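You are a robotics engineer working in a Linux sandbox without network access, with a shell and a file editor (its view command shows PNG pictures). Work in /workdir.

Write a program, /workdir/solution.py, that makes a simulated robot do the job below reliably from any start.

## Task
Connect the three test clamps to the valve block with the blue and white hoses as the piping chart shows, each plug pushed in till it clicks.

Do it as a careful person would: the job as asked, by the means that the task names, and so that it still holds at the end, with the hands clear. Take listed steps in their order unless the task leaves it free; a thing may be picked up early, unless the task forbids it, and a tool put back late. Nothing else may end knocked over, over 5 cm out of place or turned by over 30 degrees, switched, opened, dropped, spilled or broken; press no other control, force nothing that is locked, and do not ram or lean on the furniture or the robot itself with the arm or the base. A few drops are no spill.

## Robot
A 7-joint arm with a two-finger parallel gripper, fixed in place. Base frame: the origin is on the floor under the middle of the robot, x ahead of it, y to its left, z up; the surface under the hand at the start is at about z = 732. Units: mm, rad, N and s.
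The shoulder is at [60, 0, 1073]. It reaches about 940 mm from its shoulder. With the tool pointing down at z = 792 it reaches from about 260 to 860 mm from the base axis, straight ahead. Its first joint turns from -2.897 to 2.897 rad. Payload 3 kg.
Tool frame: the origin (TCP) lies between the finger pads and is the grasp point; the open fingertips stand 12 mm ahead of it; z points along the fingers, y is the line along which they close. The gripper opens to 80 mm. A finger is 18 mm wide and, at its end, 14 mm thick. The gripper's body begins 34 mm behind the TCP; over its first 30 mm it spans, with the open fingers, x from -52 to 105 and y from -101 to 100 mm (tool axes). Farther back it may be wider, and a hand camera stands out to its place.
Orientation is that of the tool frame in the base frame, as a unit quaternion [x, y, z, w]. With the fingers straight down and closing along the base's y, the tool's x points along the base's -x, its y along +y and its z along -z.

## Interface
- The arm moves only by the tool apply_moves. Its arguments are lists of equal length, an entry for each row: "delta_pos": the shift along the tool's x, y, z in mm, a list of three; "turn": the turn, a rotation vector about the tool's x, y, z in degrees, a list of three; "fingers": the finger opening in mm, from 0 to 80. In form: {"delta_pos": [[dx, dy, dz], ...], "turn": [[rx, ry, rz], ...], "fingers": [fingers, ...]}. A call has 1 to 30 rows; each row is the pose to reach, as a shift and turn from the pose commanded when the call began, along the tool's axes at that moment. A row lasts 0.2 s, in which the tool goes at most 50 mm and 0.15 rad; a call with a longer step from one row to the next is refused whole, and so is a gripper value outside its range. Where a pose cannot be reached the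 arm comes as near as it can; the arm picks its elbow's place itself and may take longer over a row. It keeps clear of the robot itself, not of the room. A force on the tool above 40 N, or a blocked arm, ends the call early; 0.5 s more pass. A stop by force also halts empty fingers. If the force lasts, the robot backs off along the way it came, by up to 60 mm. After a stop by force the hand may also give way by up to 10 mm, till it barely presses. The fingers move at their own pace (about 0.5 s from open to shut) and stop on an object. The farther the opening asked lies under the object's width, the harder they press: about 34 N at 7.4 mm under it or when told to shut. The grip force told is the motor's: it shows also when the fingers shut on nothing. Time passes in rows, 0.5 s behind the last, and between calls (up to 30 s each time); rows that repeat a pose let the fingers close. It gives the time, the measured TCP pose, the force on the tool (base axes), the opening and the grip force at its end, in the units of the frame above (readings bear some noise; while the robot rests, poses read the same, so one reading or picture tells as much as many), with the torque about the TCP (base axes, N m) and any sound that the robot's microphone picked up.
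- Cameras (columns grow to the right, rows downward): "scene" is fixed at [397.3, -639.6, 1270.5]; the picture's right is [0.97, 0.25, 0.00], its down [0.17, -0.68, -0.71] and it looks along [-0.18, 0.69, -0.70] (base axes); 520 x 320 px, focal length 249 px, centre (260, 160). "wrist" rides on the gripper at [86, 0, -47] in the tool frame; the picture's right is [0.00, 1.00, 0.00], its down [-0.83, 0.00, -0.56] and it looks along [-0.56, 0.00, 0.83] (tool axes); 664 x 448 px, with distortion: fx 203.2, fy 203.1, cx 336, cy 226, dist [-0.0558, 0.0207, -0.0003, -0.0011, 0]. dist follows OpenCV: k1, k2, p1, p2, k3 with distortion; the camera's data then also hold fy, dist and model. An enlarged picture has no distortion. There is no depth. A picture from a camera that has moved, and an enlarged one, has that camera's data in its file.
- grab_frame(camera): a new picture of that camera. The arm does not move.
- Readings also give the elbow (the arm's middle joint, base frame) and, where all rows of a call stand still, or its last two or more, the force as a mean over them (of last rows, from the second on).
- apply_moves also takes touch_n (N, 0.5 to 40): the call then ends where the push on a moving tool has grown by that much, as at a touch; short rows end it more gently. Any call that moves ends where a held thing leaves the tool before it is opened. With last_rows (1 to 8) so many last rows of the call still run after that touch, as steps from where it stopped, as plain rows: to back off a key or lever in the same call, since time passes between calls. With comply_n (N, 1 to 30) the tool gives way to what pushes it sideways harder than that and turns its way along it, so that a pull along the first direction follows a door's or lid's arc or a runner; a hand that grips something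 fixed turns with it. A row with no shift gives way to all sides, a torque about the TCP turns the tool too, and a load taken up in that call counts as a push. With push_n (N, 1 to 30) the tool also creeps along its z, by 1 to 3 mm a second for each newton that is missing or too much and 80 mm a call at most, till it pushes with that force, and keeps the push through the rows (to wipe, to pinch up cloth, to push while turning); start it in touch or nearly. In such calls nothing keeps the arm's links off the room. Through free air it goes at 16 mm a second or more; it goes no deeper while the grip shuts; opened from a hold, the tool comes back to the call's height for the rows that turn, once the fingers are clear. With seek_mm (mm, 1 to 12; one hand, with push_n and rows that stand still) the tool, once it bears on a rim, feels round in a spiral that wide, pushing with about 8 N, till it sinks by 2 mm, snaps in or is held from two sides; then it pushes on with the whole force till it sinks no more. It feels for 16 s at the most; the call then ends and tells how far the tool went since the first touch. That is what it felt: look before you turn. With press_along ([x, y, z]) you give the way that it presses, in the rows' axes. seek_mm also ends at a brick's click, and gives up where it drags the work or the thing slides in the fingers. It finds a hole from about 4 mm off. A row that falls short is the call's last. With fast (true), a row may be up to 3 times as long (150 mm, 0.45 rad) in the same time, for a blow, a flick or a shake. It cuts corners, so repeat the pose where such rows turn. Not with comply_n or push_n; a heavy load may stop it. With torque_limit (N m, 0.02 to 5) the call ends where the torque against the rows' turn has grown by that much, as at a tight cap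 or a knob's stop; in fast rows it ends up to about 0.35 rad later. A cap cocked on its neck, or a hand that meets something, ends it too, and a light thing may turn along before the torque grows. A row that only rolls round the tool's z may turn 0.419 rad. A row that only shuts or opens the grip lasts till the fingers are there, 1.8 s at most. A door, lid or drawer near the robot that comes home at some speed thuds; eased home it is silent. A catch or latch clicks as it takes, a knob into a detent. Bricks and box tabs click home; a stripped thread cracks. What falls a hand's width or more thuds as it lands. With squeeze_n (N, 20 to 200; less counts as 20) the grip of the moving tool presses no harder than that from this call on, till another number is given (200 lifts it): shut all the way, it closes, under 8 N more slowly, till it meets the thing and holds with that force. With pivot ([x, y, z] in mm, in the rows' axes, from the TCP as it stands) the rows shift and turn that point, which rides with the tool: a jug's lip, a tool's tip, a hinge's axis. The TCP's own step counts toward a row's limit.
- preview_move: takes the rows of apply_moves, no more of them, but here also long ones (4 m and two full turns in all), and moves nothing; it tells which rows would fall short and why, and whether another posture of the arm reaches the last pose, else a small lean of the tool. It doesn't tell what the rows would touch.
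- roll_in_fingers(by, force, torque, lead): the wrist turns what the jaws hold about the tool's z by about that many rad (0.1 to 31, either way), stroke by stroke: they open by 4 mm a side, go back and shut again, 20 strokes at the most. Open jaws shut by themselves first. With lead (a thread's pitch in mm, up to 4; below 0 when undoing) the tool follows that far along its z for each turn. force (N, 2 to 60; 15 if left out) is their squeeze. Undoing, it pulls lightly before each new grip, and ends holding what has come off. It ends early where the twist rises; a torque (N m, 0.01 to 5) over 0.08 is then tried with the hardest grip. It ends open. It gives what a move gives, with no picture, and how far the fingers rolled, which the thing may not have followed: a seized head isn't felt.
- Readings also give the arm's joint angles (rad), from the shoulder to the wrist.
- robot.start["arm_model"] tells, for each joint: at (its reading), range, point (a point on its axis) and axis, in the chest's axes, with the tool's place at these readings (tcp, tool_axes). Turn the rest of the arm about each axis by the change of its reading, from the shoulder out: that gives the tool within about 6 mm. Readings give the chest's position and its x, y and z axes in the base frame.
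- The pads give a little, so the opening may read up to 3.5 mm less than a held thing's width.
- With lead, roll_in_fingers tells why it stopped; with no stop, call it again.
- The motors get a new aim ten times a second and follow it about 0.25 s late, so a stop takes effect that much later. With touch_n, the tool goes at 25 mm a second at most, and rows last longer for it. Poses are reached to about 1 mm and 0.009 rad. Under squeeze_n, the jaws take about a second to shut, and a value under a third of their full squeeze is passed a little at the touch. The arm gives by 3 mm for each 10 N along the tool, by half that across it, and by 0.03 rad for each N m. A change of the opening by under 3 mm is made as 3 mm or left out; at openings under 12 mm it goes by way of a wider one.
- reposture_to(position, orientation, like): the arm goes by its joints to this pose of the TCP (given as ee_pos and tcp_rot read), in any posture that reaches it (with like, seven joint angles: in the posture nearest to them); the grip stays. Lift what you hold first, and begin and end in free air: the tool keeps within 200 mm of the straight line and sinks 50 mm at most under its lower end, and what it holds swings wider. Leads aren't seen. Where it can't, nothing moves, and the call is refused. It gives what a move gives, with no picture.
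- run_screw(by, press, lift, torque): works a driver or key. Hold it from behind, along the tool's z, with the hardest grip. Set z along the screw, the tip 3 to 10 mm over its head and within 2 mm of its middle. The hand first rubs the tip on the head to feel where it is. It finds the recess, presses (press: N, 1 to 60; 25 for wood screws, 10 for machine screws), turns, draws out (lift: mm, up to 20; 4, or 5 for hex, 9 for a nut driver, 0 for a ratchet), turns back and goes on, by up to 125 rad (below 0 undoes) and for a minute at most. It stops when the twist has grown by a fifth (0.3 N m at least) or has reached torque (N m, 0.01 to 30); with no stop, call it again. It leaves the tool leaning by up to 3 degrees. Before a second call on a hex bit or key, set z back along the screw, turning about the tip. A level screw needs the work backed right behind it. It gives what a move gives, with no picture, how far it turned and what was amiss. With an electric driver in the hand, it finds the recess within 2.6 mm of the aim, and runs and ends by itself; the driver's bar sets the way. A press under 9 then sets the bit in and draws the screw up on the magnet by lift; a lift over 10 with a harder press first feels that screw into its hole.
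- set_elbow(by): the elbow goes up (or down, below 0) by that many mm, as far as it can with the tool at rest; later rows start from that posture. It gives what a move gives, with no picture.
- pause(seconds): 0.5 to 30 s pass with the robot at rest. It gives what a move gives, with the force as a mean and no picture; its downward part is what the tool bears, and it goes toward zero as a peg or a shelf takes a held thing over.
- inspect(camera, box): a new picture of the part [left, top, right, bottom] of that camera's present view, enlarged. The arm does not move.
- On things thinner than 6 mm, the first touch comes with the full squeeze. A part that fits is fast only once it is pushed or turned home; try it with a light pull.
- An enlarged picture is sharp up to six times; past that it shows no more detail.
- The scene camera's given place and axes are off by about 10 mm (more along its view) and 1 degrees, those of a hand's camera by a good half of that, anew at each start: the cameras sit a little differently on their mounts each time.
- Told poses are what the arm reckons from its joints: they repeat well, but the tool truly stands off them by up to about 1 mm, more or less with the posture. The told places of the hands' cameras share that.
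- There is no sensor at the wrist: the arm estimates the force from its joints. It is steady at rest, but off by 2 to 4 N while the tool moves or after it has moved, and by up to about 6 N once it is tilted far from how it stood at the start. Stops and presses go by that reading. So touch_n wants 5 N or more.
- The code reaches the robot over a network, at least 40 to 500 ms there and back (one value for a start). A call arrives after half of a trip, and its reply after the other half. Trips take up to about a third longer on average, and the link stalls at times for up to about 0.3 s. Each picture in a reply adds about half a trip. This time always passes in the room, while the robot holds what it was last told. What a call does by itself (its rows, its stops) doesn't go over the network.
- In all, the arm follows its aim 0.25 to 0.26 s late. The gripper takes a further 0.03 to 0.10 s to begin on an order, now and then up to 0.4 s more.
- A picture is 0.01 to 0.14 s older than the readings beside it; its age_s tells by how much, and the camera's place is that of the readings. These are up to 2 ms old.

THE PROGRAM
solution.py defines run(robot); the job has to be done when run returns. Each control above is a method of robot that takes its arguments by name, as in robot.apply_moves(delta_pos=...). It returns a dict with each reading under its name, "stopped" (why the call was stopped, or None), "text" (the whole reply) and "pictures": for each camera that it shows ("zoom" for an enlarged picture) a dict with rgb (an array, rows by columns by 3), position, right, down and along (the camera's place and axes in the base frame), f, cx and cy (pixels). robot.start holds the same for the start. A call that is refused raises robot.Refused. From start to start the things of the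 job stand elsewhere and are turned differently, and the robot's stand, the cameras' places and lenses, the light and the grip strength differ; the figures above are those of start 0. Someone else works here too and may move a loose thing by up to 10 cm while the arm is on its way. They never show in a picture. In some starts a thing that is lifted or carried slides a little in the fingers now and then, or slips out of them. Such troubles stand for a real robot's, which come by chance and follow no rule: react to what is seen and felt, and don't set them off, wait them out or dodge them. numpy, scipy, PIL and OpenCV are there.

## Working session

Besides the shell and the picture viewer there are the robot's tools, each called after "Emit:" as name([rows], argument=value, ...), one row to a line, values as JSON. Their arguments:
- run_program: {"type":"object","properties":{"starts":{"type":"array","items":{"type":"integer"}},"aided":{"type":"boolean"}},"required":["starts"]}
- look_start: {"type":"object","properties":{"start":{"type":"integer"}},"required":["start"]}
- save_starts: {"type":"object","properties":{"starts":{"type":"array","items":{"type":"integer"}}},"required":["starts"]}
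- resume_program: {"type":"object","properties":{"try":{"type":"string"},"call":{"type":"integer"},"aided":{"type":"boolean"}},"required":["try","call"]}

Start 0 reads:
clock: 0.0
ee_pos: [480.9, 16.1, 1002.4]
tcp_rot: [0.0, 1.0, 0.0, 0.0]
force: [0.0, 0.0, 0.0]
ft_torque: [0.0, 0.0, 0.0]
gripper_width: 80.0
grip_force: 0.0
joint angles: [0.037, -0.288, 0.002, 2.576, 0.0, 0.853, 0.038]
elbow: [49.2, 0.1, 1398.9]
chest position: [0.0, -0.1, 1073.1]
chest axes: [[1.0, 0.0, 0.0], [0.0, 1.0, 0.0], [0.0, 0.0, 1.0]]
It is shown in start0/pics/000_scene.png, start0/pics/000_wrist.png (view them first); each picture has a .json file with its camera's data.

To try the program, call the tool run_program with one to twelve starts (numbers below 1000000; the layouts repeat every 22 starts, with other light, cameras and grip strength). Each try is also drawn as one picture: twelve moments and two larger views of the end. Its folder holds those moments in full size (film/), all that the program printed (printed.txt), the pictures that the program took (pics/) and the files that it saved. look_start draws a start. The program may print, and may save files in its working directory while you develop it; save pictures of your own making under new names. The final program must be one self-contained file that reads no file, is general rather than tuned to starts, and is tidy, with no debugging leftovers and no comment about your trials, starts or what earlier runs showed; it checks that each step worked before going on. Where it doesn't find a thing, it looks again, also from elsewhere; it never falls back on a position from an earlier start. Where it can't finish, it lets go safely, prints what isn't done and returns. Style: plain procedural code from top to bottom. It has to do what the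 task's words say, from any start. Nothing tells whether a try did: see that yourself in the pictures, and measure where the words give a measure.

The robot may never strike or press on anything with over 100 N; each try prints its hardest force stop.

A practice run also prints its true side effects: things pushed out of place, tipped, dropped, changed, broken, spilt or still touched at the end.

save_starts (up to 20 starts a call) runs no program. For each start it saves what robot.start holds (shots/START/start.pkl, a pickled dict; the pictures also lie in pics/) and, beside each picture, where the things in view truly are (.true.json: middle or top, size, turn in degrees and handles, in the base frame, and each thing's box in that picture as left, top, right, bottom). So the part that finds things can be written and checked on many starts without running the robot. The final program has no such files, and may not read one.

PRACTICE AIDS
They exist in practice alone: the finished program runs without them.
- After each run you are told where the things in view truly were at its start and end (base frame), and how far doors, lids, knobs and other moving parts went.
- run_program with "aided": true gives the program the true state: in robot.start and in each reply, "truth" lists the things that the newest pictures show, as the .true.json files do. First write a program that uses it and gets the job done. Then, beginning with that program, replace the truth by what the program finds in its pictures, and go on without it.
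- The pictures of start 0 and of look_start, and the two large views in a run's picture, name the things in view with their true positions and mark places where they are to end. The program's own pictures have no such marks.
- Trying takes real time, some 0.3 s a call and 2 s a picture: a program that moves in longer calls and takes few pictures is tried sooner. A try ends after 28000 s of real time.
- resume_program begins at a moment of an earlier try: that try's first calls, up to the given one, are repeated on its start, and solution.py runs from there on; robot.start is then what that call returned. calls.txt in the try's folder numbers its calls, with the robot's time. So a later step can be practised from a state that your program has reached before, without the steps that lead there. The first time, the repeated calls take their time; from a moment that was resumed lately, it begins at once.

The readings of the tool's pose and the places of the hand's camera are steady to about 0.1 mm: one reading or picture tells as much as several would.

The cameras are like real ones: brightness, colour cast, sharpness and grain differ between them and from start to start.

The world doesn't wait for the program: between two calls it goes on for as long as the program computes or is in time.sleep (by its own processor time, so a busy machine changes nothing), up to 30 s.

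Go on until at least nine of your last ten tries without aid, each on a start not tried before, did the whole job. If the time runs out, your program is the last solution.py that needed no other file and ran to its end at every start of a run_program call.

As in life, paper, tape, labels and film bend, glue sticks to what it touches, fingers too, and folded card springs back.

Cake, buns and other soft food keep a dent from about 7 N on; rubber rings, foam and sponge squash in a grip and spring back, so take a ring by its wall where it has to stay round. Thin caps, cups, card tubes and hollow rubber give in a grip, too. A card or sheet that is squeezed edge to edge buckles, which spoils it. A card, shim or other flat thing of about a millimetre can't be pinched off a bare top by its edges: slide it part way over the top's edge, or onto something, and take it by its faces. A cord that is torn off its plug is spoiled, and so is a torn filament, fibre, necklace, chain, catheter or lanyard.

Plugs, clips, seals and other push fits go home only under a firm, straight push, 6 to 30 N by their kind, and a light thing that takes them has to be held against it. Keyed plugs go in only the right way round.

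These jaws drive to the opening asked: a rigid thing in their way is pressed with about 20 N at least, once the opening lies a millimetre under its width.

```bash
cd /workdir; ls -laR . | head -50; cat start0/pics/*.json; nproc; free -g; python3 -V; pip list 2>/dev/null
```

```text
.:
total 16
drwxr-xr-x  4 agent agent 4096 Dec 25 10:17 .
drwxr-xr-x 22 root  root  4096 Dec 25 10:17 ..
drwxr-xr-x  2 agent agent 4096 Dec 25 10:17 pics
drwxr-xr-x  3 agent agent 4096 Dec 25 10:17 start0

./pics:
total 8
drwxr-xr-x 2 agent agent 4096 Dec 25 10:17 .
drwxr-xr-x 4 agent agent 4096 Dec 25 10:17 ..

./start0:
total 12
drwxr-xr-x 3 agent agent 4096 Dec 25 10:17 .
drwxr-xr-x 4 agent agent 4096 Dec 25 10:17 ..
drwxr-xr-x 2 agent agent 4096 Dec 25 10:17 pics

./start0/pics:
total 736
drwxr-xr-x 2 agent agent   4096 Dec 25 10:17 .
drwxr-xr-x 3 agent agent   4096 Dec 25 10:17 ..
-rw-r--r-- 1 agent agent    196 Jan  1  1970 000_scene.json
-rw-r--r-- 1 agent agent 293663 Jan  1  1970 000_scene.png
-rw-r--r-- 1 agent agent    272 Jan  1  1970 000_wrist.json
-rw-r--r-- 1 agent agent 441877 Jan  1  1970 000_wrist.png
{"position": [397.3, -639.6, 1270.5], "right": [0.9692, 0.2464, 0.0], "down": [0.1729, -0.6802, -0.7123], "along": [-0.1755, 0.6903, -0.7019], "f": 249.1, "cx": 260.0, "cy": 160.0, "age_s": 0.026}{"position": [395.2, 16.2, 1048.7], "right": [-0.0012, 1.0, 0.0001], "down": [0.8266, 0.0009, 0.5628], "along": [0.5628, 0.0007, -0.8266], "f": 203.2, "cx": 336.0, "cy": 226.0, "fy": 203.1, "dist": [-0.0558, 0.0207, -0.0003, -0.0011, 0], "model": "radial", "age_s": 0.049}2
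               total        used        free      shared  buff/cache   available
Mem:               3           0           3           0           0           3
Swap:              0           0           0
Python 3.13.15
```

View /workdir/start0/pics/000_scene.png

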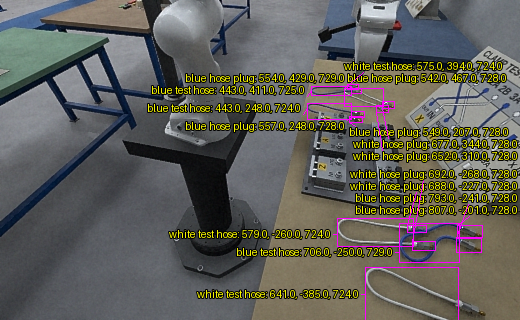

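View /workdir/start0/pics/000_wrist.png

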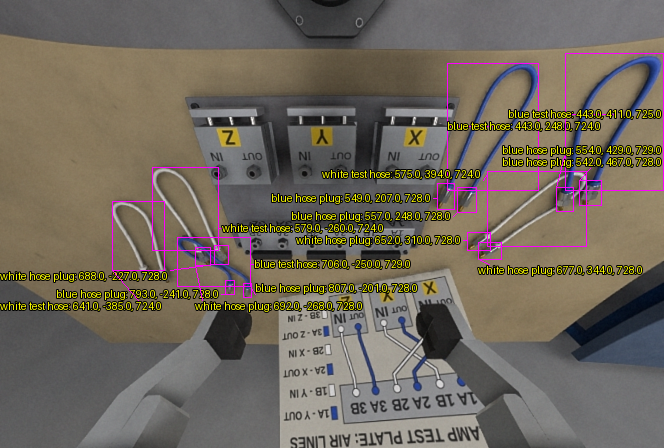

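Emit:
save_starts(starts=[0,1,2,3,4,5,6,7,8,9,10,11,12,13,14,15,16,17,18,19])

```text
shots/0: start.pkl, pics/000_scene.true.json, pics/000_wrist.true.json
shots/1: start.pkl, pics/000_scene.true.json, pics/000_wrist.true.json
shots/2: start.pkl, pics/000_scene.true.json, pics/000_wrist.true.json
shots/3: start.pkl, pics/000_scene.true.json, pics/000_wrist.true.json
shots/4: start.pkl, pics/000_scene.true.json, pics/000_wrist.true.json
shots/5: start.pkl, pics/000_scene.true.json, pics/000_wrist.true.json
shots/6: start.pkl, pics/000_scene.true.json, pics/000_wrist.true.json
shots/7: start.pkl, pics/000_scene.true.json, pics/000_wrist.true.json
shots/8: start.pkl, pics/000_scene.true.json, pics/000_wrist.true.json
shots/9: start.pkl, pics/000_scene.true.json, pics/000_wrist.true.json
shots/10: start.pkl, pics/000_scene.true.json, pics/000_wrist.true.json
shots/11: start.pkl, pics/000_scene.true.json, pics/000_wrist.true.json
shots/12: start.pkl, pics/000_scene.true.json, pics/000_wrist.true.json
shots/13: start.pkl, pics/000_scene.true.json, pics/000_wrist.true.json
shots/14: start.pkl, pics/000_scene.true.json, pics/000_wrist.true.json
shots/15: start.pkl, pics/000_scene.true.json, pics/000_wrist.true.json
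shots/16: start.pkl, pics/000_scene.true.json, pics/000_wrist.true.json
shots/17: start.pkl, pics/000_scene.true.json, pics/000_wrist.true.json
shots/18: start.pkl, pics/000_scene.true.json, pics/000_wrist.true.json
shots/19: start.pkl, pics/000_scene.true.json, pics/000_wrist.true.json
```

Emit:
look_start(start=1)

```text
clock: 0.0
ee_pos: [444.8, -205.6, 987.4]
tcp_rot: [-0.001, 1.0, 0.0, -0.001]
force: [0.0, 0.0, 0.0]
ft_torque: [0.0, 0.0, 0.0]
gripper_width: 80.0
grip_force: 0.0
joint angles: [0.51, -0.386, -1.0, 2.529, -0.424, 0.878, -0.173]
elbow: [25.9, -98.9, 1382.9]
chest position: [0.0, -0.0, 1072.9]
chest axes: [[1.0, 0.0, 0.0], [0.0, 1.0, 0.0], [0.0, 0.0, 1.0]]
pictures: runs/002_start1/pics/000_scene.png, runs/002_start1/pics/000_wrist.png
```

```bash
cd /workdir; ls shots/0 shots/0/pics; cat shots/0/pics/000_wrist.true.json; echo; python3 -c "
import pickle
s=pickle.load(open('shots/0/start.pkl','rb'))
for k,v in s.items():
    if k!='pictures': print(k,v)
for k,v in s['pictures'].items():
    print(k,{a:b for a,b in v.items() if a!='rgb'})
"; python3 -c "
import cv2,scipy,numpy,PIL;print(cv2.__version__,scipy.__version__,numpy.__version__,PIL.__version__)"; python3 -c "import torch"; python3 -c "import matplotlib"; python3 -c "import sklearn"; which gcc g++ cc; fc-list | head
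```

```text
shots/0:
pics
start.pkl

shots/0/pics:
000_scene.json
000_scene.png
000_scene.true.json
000_wrist.json
000_wrist.png
000_wrist.true.json
{"time_s": 0.0, "things": [{"name": "blue test hose", "centre": [443.0, 248.0, 724.0], "corners": [[375.0, 277.0, 723.0], [373.0, 239.0, 723.0], [526.0, 211.0, 728.0], [534.0, 253.0, 728.0]], "top_z": 728.0, "box": [447, 63, 538, 190]}, {"name": "blue hose plug", "centre": [557.0, 248.0, 728.0], "size": [16.0, 18.0, 45.0], "yaw": 170.0, "tilt": 90, "foot_top_z": [720.0, 736.0], "box": [457, 187, 476, 212]}, {"name": "blue hose plug", "centre": [549.0, 207.0, 728.0], "size": [16.0, 18.0, 45.0], "yaw": 170.0, "tilt": 90, "foot_top_z": [720.0, 736.0], "box": [437, 183, 454, 209]}, {"name": "blue test hose", "centre": [443.0, 411.0, 725.0], "corners": [[520.0, 459.0, 728.0], [372.0, 411.0, 723.0], [386.0, 369.0, 723.0], [532.0, 421.0, 729.0]], "top_z": 729.0, "box": [565, 53, 663, 190]}, {"name": "blue hose plug", "centre": [542.0, 467.0, 728.0], "size": [16.0, 18.0, 45.0], "yaw": -162.0, "tilt": 90, "foot_top_z": [720.0, 736.0], "box": [579, 180, 601, 205]}, {"name": "blue hose plug", "centre": [554.0, 429.0, 729.0], "size": [16.0, 18.0, 45.0], "yaw": -62.0, "tilt": 89, "foot_top_z": [719.0, 738.0], "box": [556, 187, 573, 211]}, {"name": "blue test hose", "centre": [706.0, -250.0, 729.0], "corners": [[778.0, -191.0, 728.0], [640.0, -281.0, 731.0], [658.0, -308.0, 726.0], [785.0, -194.0, 728.0]], "top_z": 735.0, "box": [177, 237, 250, 286]}, {"name": "blue hose plug", "centre": [807.0, -201.0, 728.0], "size": [16.0, 18.0, 45.0], "yaw": 162.0, "tilt": 90, "foot_top_z": [720.0, 736.0], "box": [243, 283, 251, 297]}, {"name": "blue hose plug", "centre": [793.0, -241.0, 728.0], "size": [16.0, 18.0, 45.0], "yaw": 156.0, "tilt": 90, "foot_top_z":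 [720.0, 736.0], "box": [225, 280, 234, 294]}, {"name": "white test hose", "centre": [575.0, 394.0, 724.0], "corners": [[534.0, 451.0, 723.0], [508.0, 416.0, 723.0], [634.0, 324.0, 728.0], [658.0, 358.0, 728.0]], "top_z": 728.0, "box": [487, 171, 586, 246]}, {"name": "white hose plug", "centre": [677.0, 344.0, 728.0], "size": [16.0, 18.0, 45.0], "yaw": 144.0, "tilt": 90, "foot_top_z": [720.0, 736.0], "box": [478, 242, 501, 259]}, {"name": "white hose plug", "centre": [652.0, 310.0, 728.0], "size": [16.0, 18.0, 45.0], "yaw": 144.0, "tilt": 90, "foot_top_z": [720.0, 736.0], "box": [467, 232, 490, 250]}, {"name": "white test hose", "centre": [579.0, -260.0, 724.0], "corners": [[664.0, -229.0, 728.0], [510.0, -246.0, 723.0], [515.0, -290.0, 723.0], [669.0, -271.0, 728.0]], "top_z": 728.0, "box": [152, 167, 218, 250]}, {"name": "white hose plug", "centre": [688.0, -227.0, 728.0], "size": [16.0, 18.0, 45.0], "yaw": -172.0, "tilt": 90, "foot_top_z": [720.0, 736.0], "box": [214, 245, 228, 264]}, {"name": "white hose plug", "centre": [692.0, -268.0, 728.0], "size": [16.0, 18.0, 45.0], "yaw": -176.0, "tilt": 90, "foot_top_z": [720.0, 736.0], "box": [195, 247, 210, 265]}, {"name": "white test hose", "centre": [641.0, -385.0, 724.0], "corners": [[579.0, -351.0, 723.0], [567.0, -388.0, 723.0], [724.0, -422.0, 728.0], [731.0, -380.0, 728.0]], "top_z": 728.0, "box": [112, 201, 164, 270]}]}
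stopped None
text clock: 0.0
ee_pos: [480.9, 16.1, 1002.4]
tcp_rot: [0.0, 1.0, 0.0, 0.0]
force: [0.0, 0.0, 0.0]
ft_torque: [0.0, 0.0, 0.0]
gripper_width: 80.0
grip_force: 0.0
joint angles: [0.037, -0.288, 0.002, 2.576, 0.0, 0.853, 0.038]
elbow: [49.2, 0.1, 1398.9]
chest position: [0.0, -0.1, 1073.1]
chest axes: [[1.0, 0.0, 0.0], [0.0, 1.0, 0.0], [0.0, 0.0, 1.0]]
clock 0.0
ee_pos [480.9, 16.1, 1002.4]
tcp_rot [0.0, 1.0, 0.0, 0.0]
force [0.0, 0.0, 0.0]
ft_torque [0.0, 0.0, 0.0]
gripper_width 80.0
grip_force 0.0
joint angles [0.037, -0.288, 0.002, 2.576, 0.0, 0.853, 0.038]
elbow [49.2, 0.1, 1398.9]
chest position [0.0, -0.1, 1073.1]
chest axes [[1.0, 0.0, 0.0], [0.0, 1.0, 0.0], [0.0, 0.0, 1.0]]
arm_model {'at': [0.037, -0.28833, 0.0014, 2.57593, 0.0, 0.85347, 0.03857], 'range': [[-2.86234, 2.86234], [-1.72788, 1.72788], [-2.86234, 2.86234], [0.10472, 3.03687], [-2.86234, 2.86234], [-0.57596, 3.12414], [-3.64774, 2.07694]], 'point': [[60.0, 0.0, 0.0], [60.0, 0.0, 0.0], [-29.8, -3.3, 303.0], [49.3, -0.3, 326.4], [392.7, 12.8, 136.3], [392.7, 12.8, 136.3], [480.7, 16.1, 29.4]], 'axis': [[0.0, 0.0, 1.0], [-0.037, 0.9993, 0.0], [-0.2841, -0.0105, 0.9587], [-0.0383, 0.9993, -0.0004], [0.7534, 0.0286, -0.6569], [-0.0383, 0.9993, -0.0003], [0.0006, -0.0003, -1.0]], 'slides': [False, False, False, False, False, False, False], 'tcp': [480.8, 16.1, -70.6], 'tool_axes': [[-1.0, 0.0002, -0.0006], [0.0002, 1.0, -0.0003], [0.0006, -0.0003, -1.0]]}
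scene {'position': array([ 397.3, -639.6, 1270.5]), 'right': array([0.9692, 0.2464, 0.    ]), 'down': array([ 0.1729, -0.6802, -0.7123]), 'along': array([-0.1755,  0.6903, -0.7019]), 'f': 249.1, 'cx': 260.0, 'cy': 160.0, 'age_s': 0.026}
wrist {'position': array([ 395.2,   16.2, 1048.7]), 'right': array([-1.2e-03,  1.0e+00,  1.0e-04]), 'down': array([0.8266, 0.0009, 0.5628]), 'along': array([ 5.628e-01,  7.000e-04, -8.266e-01]), 'f': 203.2, 'cx': 336.0, 'cy': 226.0, 'fy': 203.1, 'dist': array([-0.0558,  0.0207, -0.0003, -0.0011,  0.    ]), 'model': 'radial', 'age_s': 0.049}
4.12.0 1.16.1 2.3.5 12.3.0Traceback (most recent call last):
  File "<string>", line 1, in <module>
    import torch
ModuleNotFoundError: No module named 'torch'
Traceback (most recent call last):
  File "<string>", line 1, in <module>
    import matplotlib
ModuleNotFoundError: No module named 'matplotlib'
Traceback (most recent call last):
  File "<string>", line 1, in <module>
    import sklearn
ModuleNotFoundError: No module named 'sklearn'
which: no gcc in (/usr/local/sbin:/usr/local/bin:/usr/sbin:/usr/bin:/sbin:/bin)
which: no g++ in (/usr/local/sbin:/usr/local/bin:/usr/sbin:/usr/bin:/sbin:/bin)
which: no cc in (/usr/local/sbin:/usr/local/bin:/usr/sbin:/usr/bin:/sbin:/bin)
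bash: fc-list: command not found
```

View /workdir/runs/002_start1/pics/000_wrist.png

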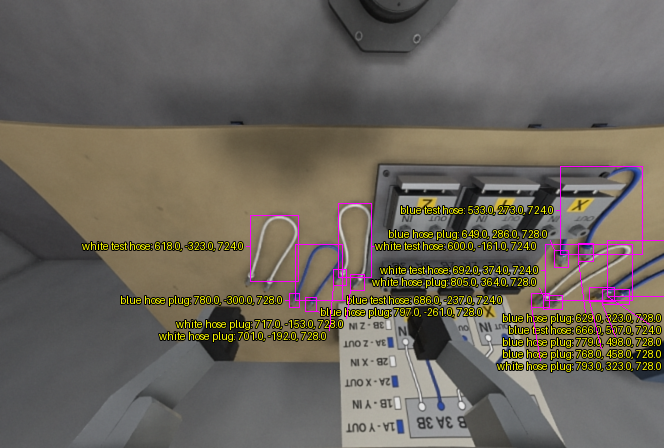

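```bash
cd /workdir; mkdir -p v; python3 -c "
import cv2,numpy as np
a=cv2.imread('shots/0/pics/000_wrist.png');cv2.imwrite('v/a.png',cv2.resize(a,None,fx=2.5,fy=2.5,interpolation=cv2.INTER_CUBIC))
a=cv2.imread('shots/0/pics/000_scene.png');cv2.imwrite('v/b.png',cv2.resize(a,None,fx=3,fy=3,interpolation=cv2.INTER_CUBIC))
"
```

```text
(no output)
```

View /workdir/v/a.png

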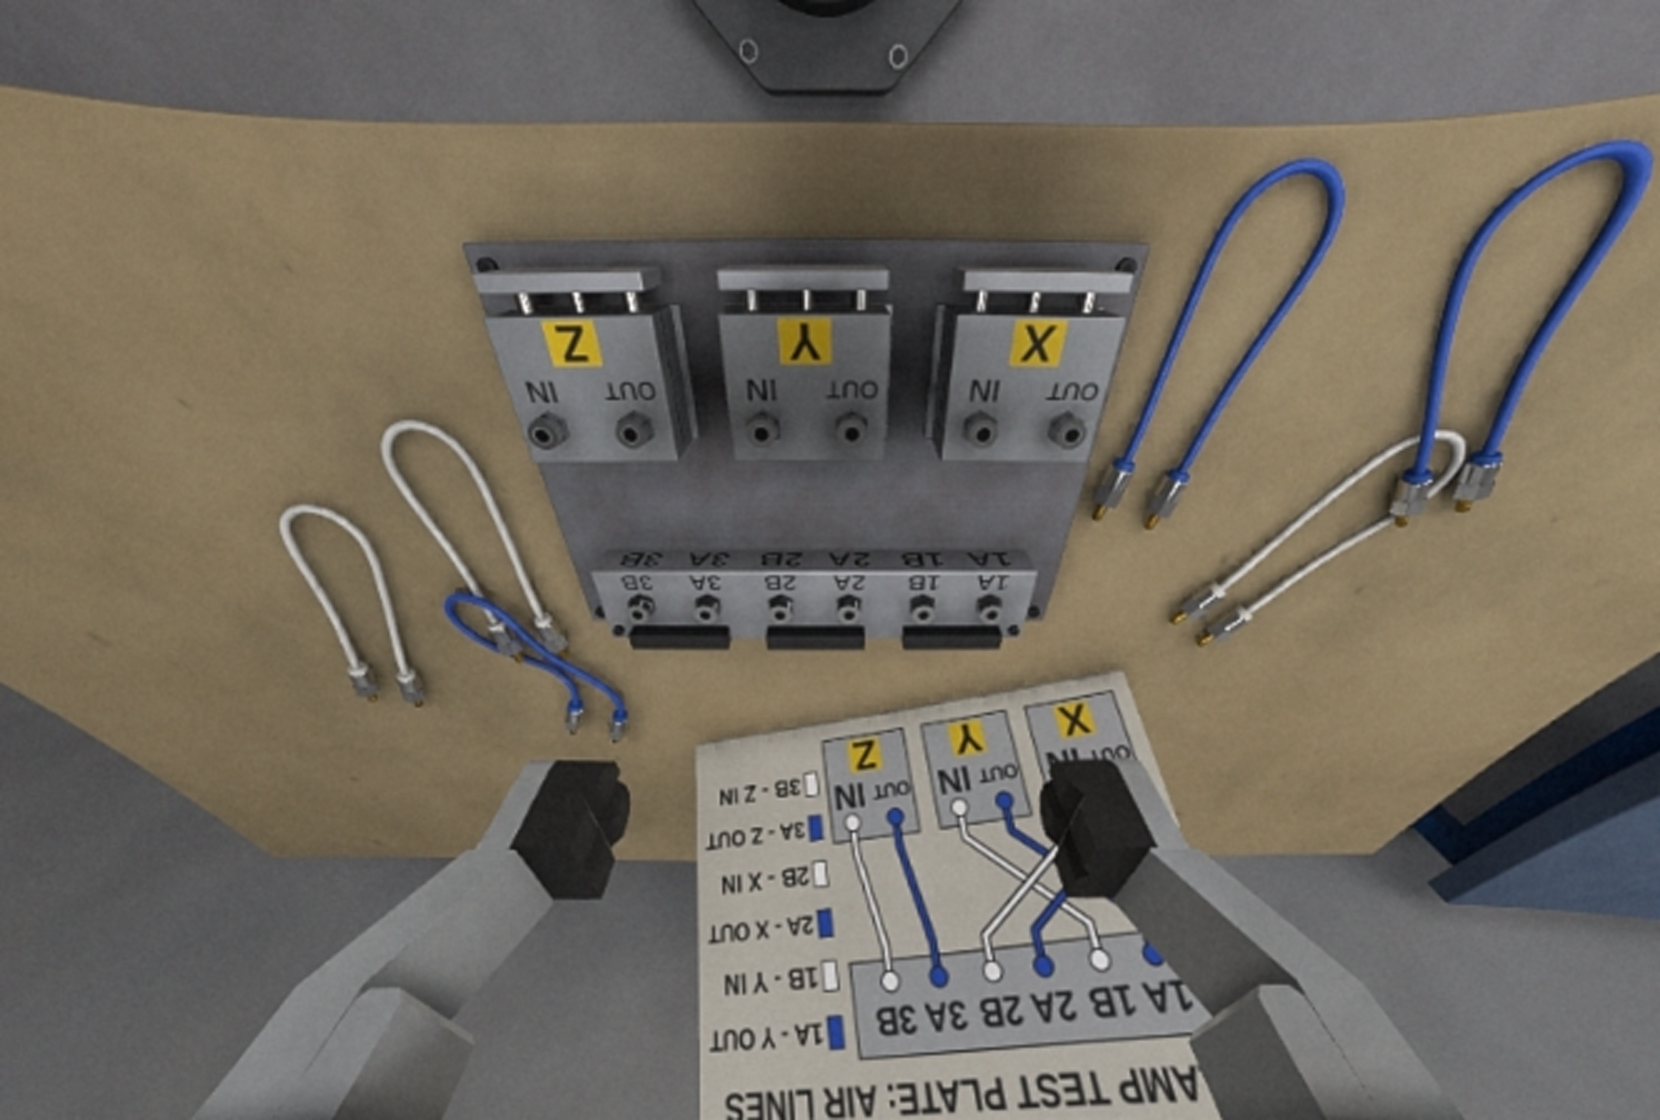

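View /workdir/v/b.png

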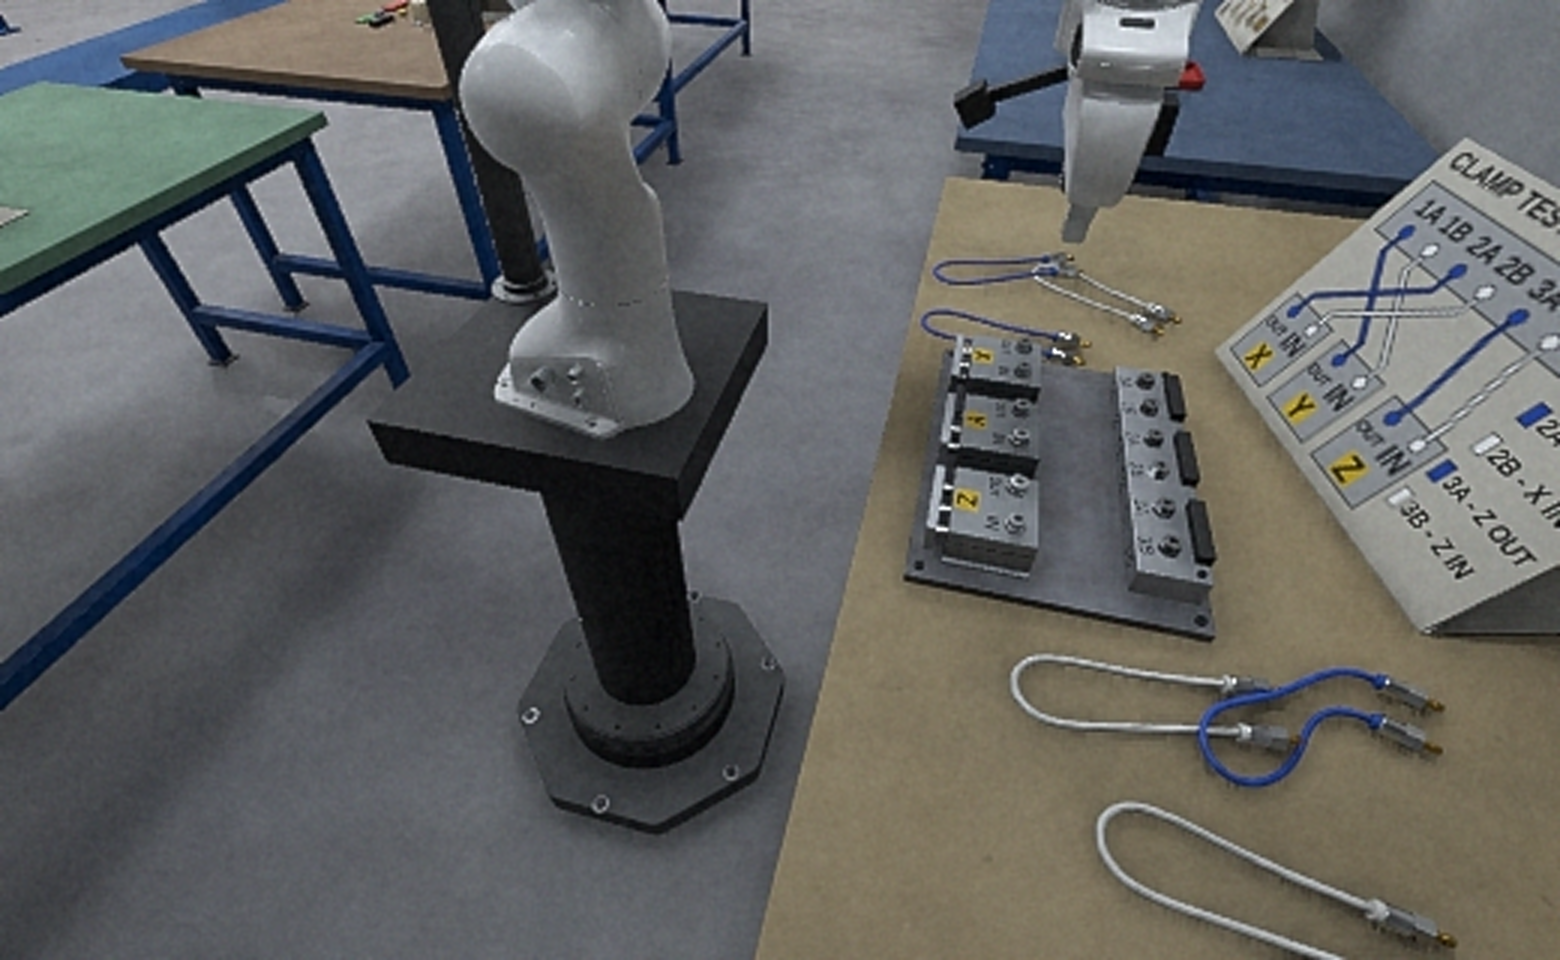

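Emit:
save_starts(starts=[20,21])

```text
shots/20: start.pkl, pics/000_scene.true.json, pics/000_wrist.true.json
shots/21: start.pkl, pics/000_scene.true.json, pics/000_wrist.true.json
```

```bash
cd /workdir; python3 -c "
import cv2,numpy as np
for k in range(2):
    ims=[cv2.imread(f'shots/{i}/pics/000_wrist.png') for i in range(k*12,min(22,k*12+12))]
    for i,im in enumerate(ims): cv2.putText(im,str(k*12+i),(5,25),0,0.9,(0,255,255),2)
    while len(ims)<12: ims.append(ims[0]*0)
    cv2.imwrite(f'v/w{k}.png',np.vstack([np.hstack(ims[j*3:j*3+3]) for j in range(4)]))
ims=[cv2.imread(f'shots/{i}/pics/000_scene.png') for i in range(22)]
for i,im in enumerate(ims): cv2.putText(im,str(i),(5,25),0,0.9,(0,255,255),2)
while len(ims)<24: ims.append(ims[0]*0)
cv2.imwrite(f'v/s.png',np.vstack([np.hstack(ims[j*4:j*4+4]) for j in range(6)]))
"
```

```text
(no output)
```

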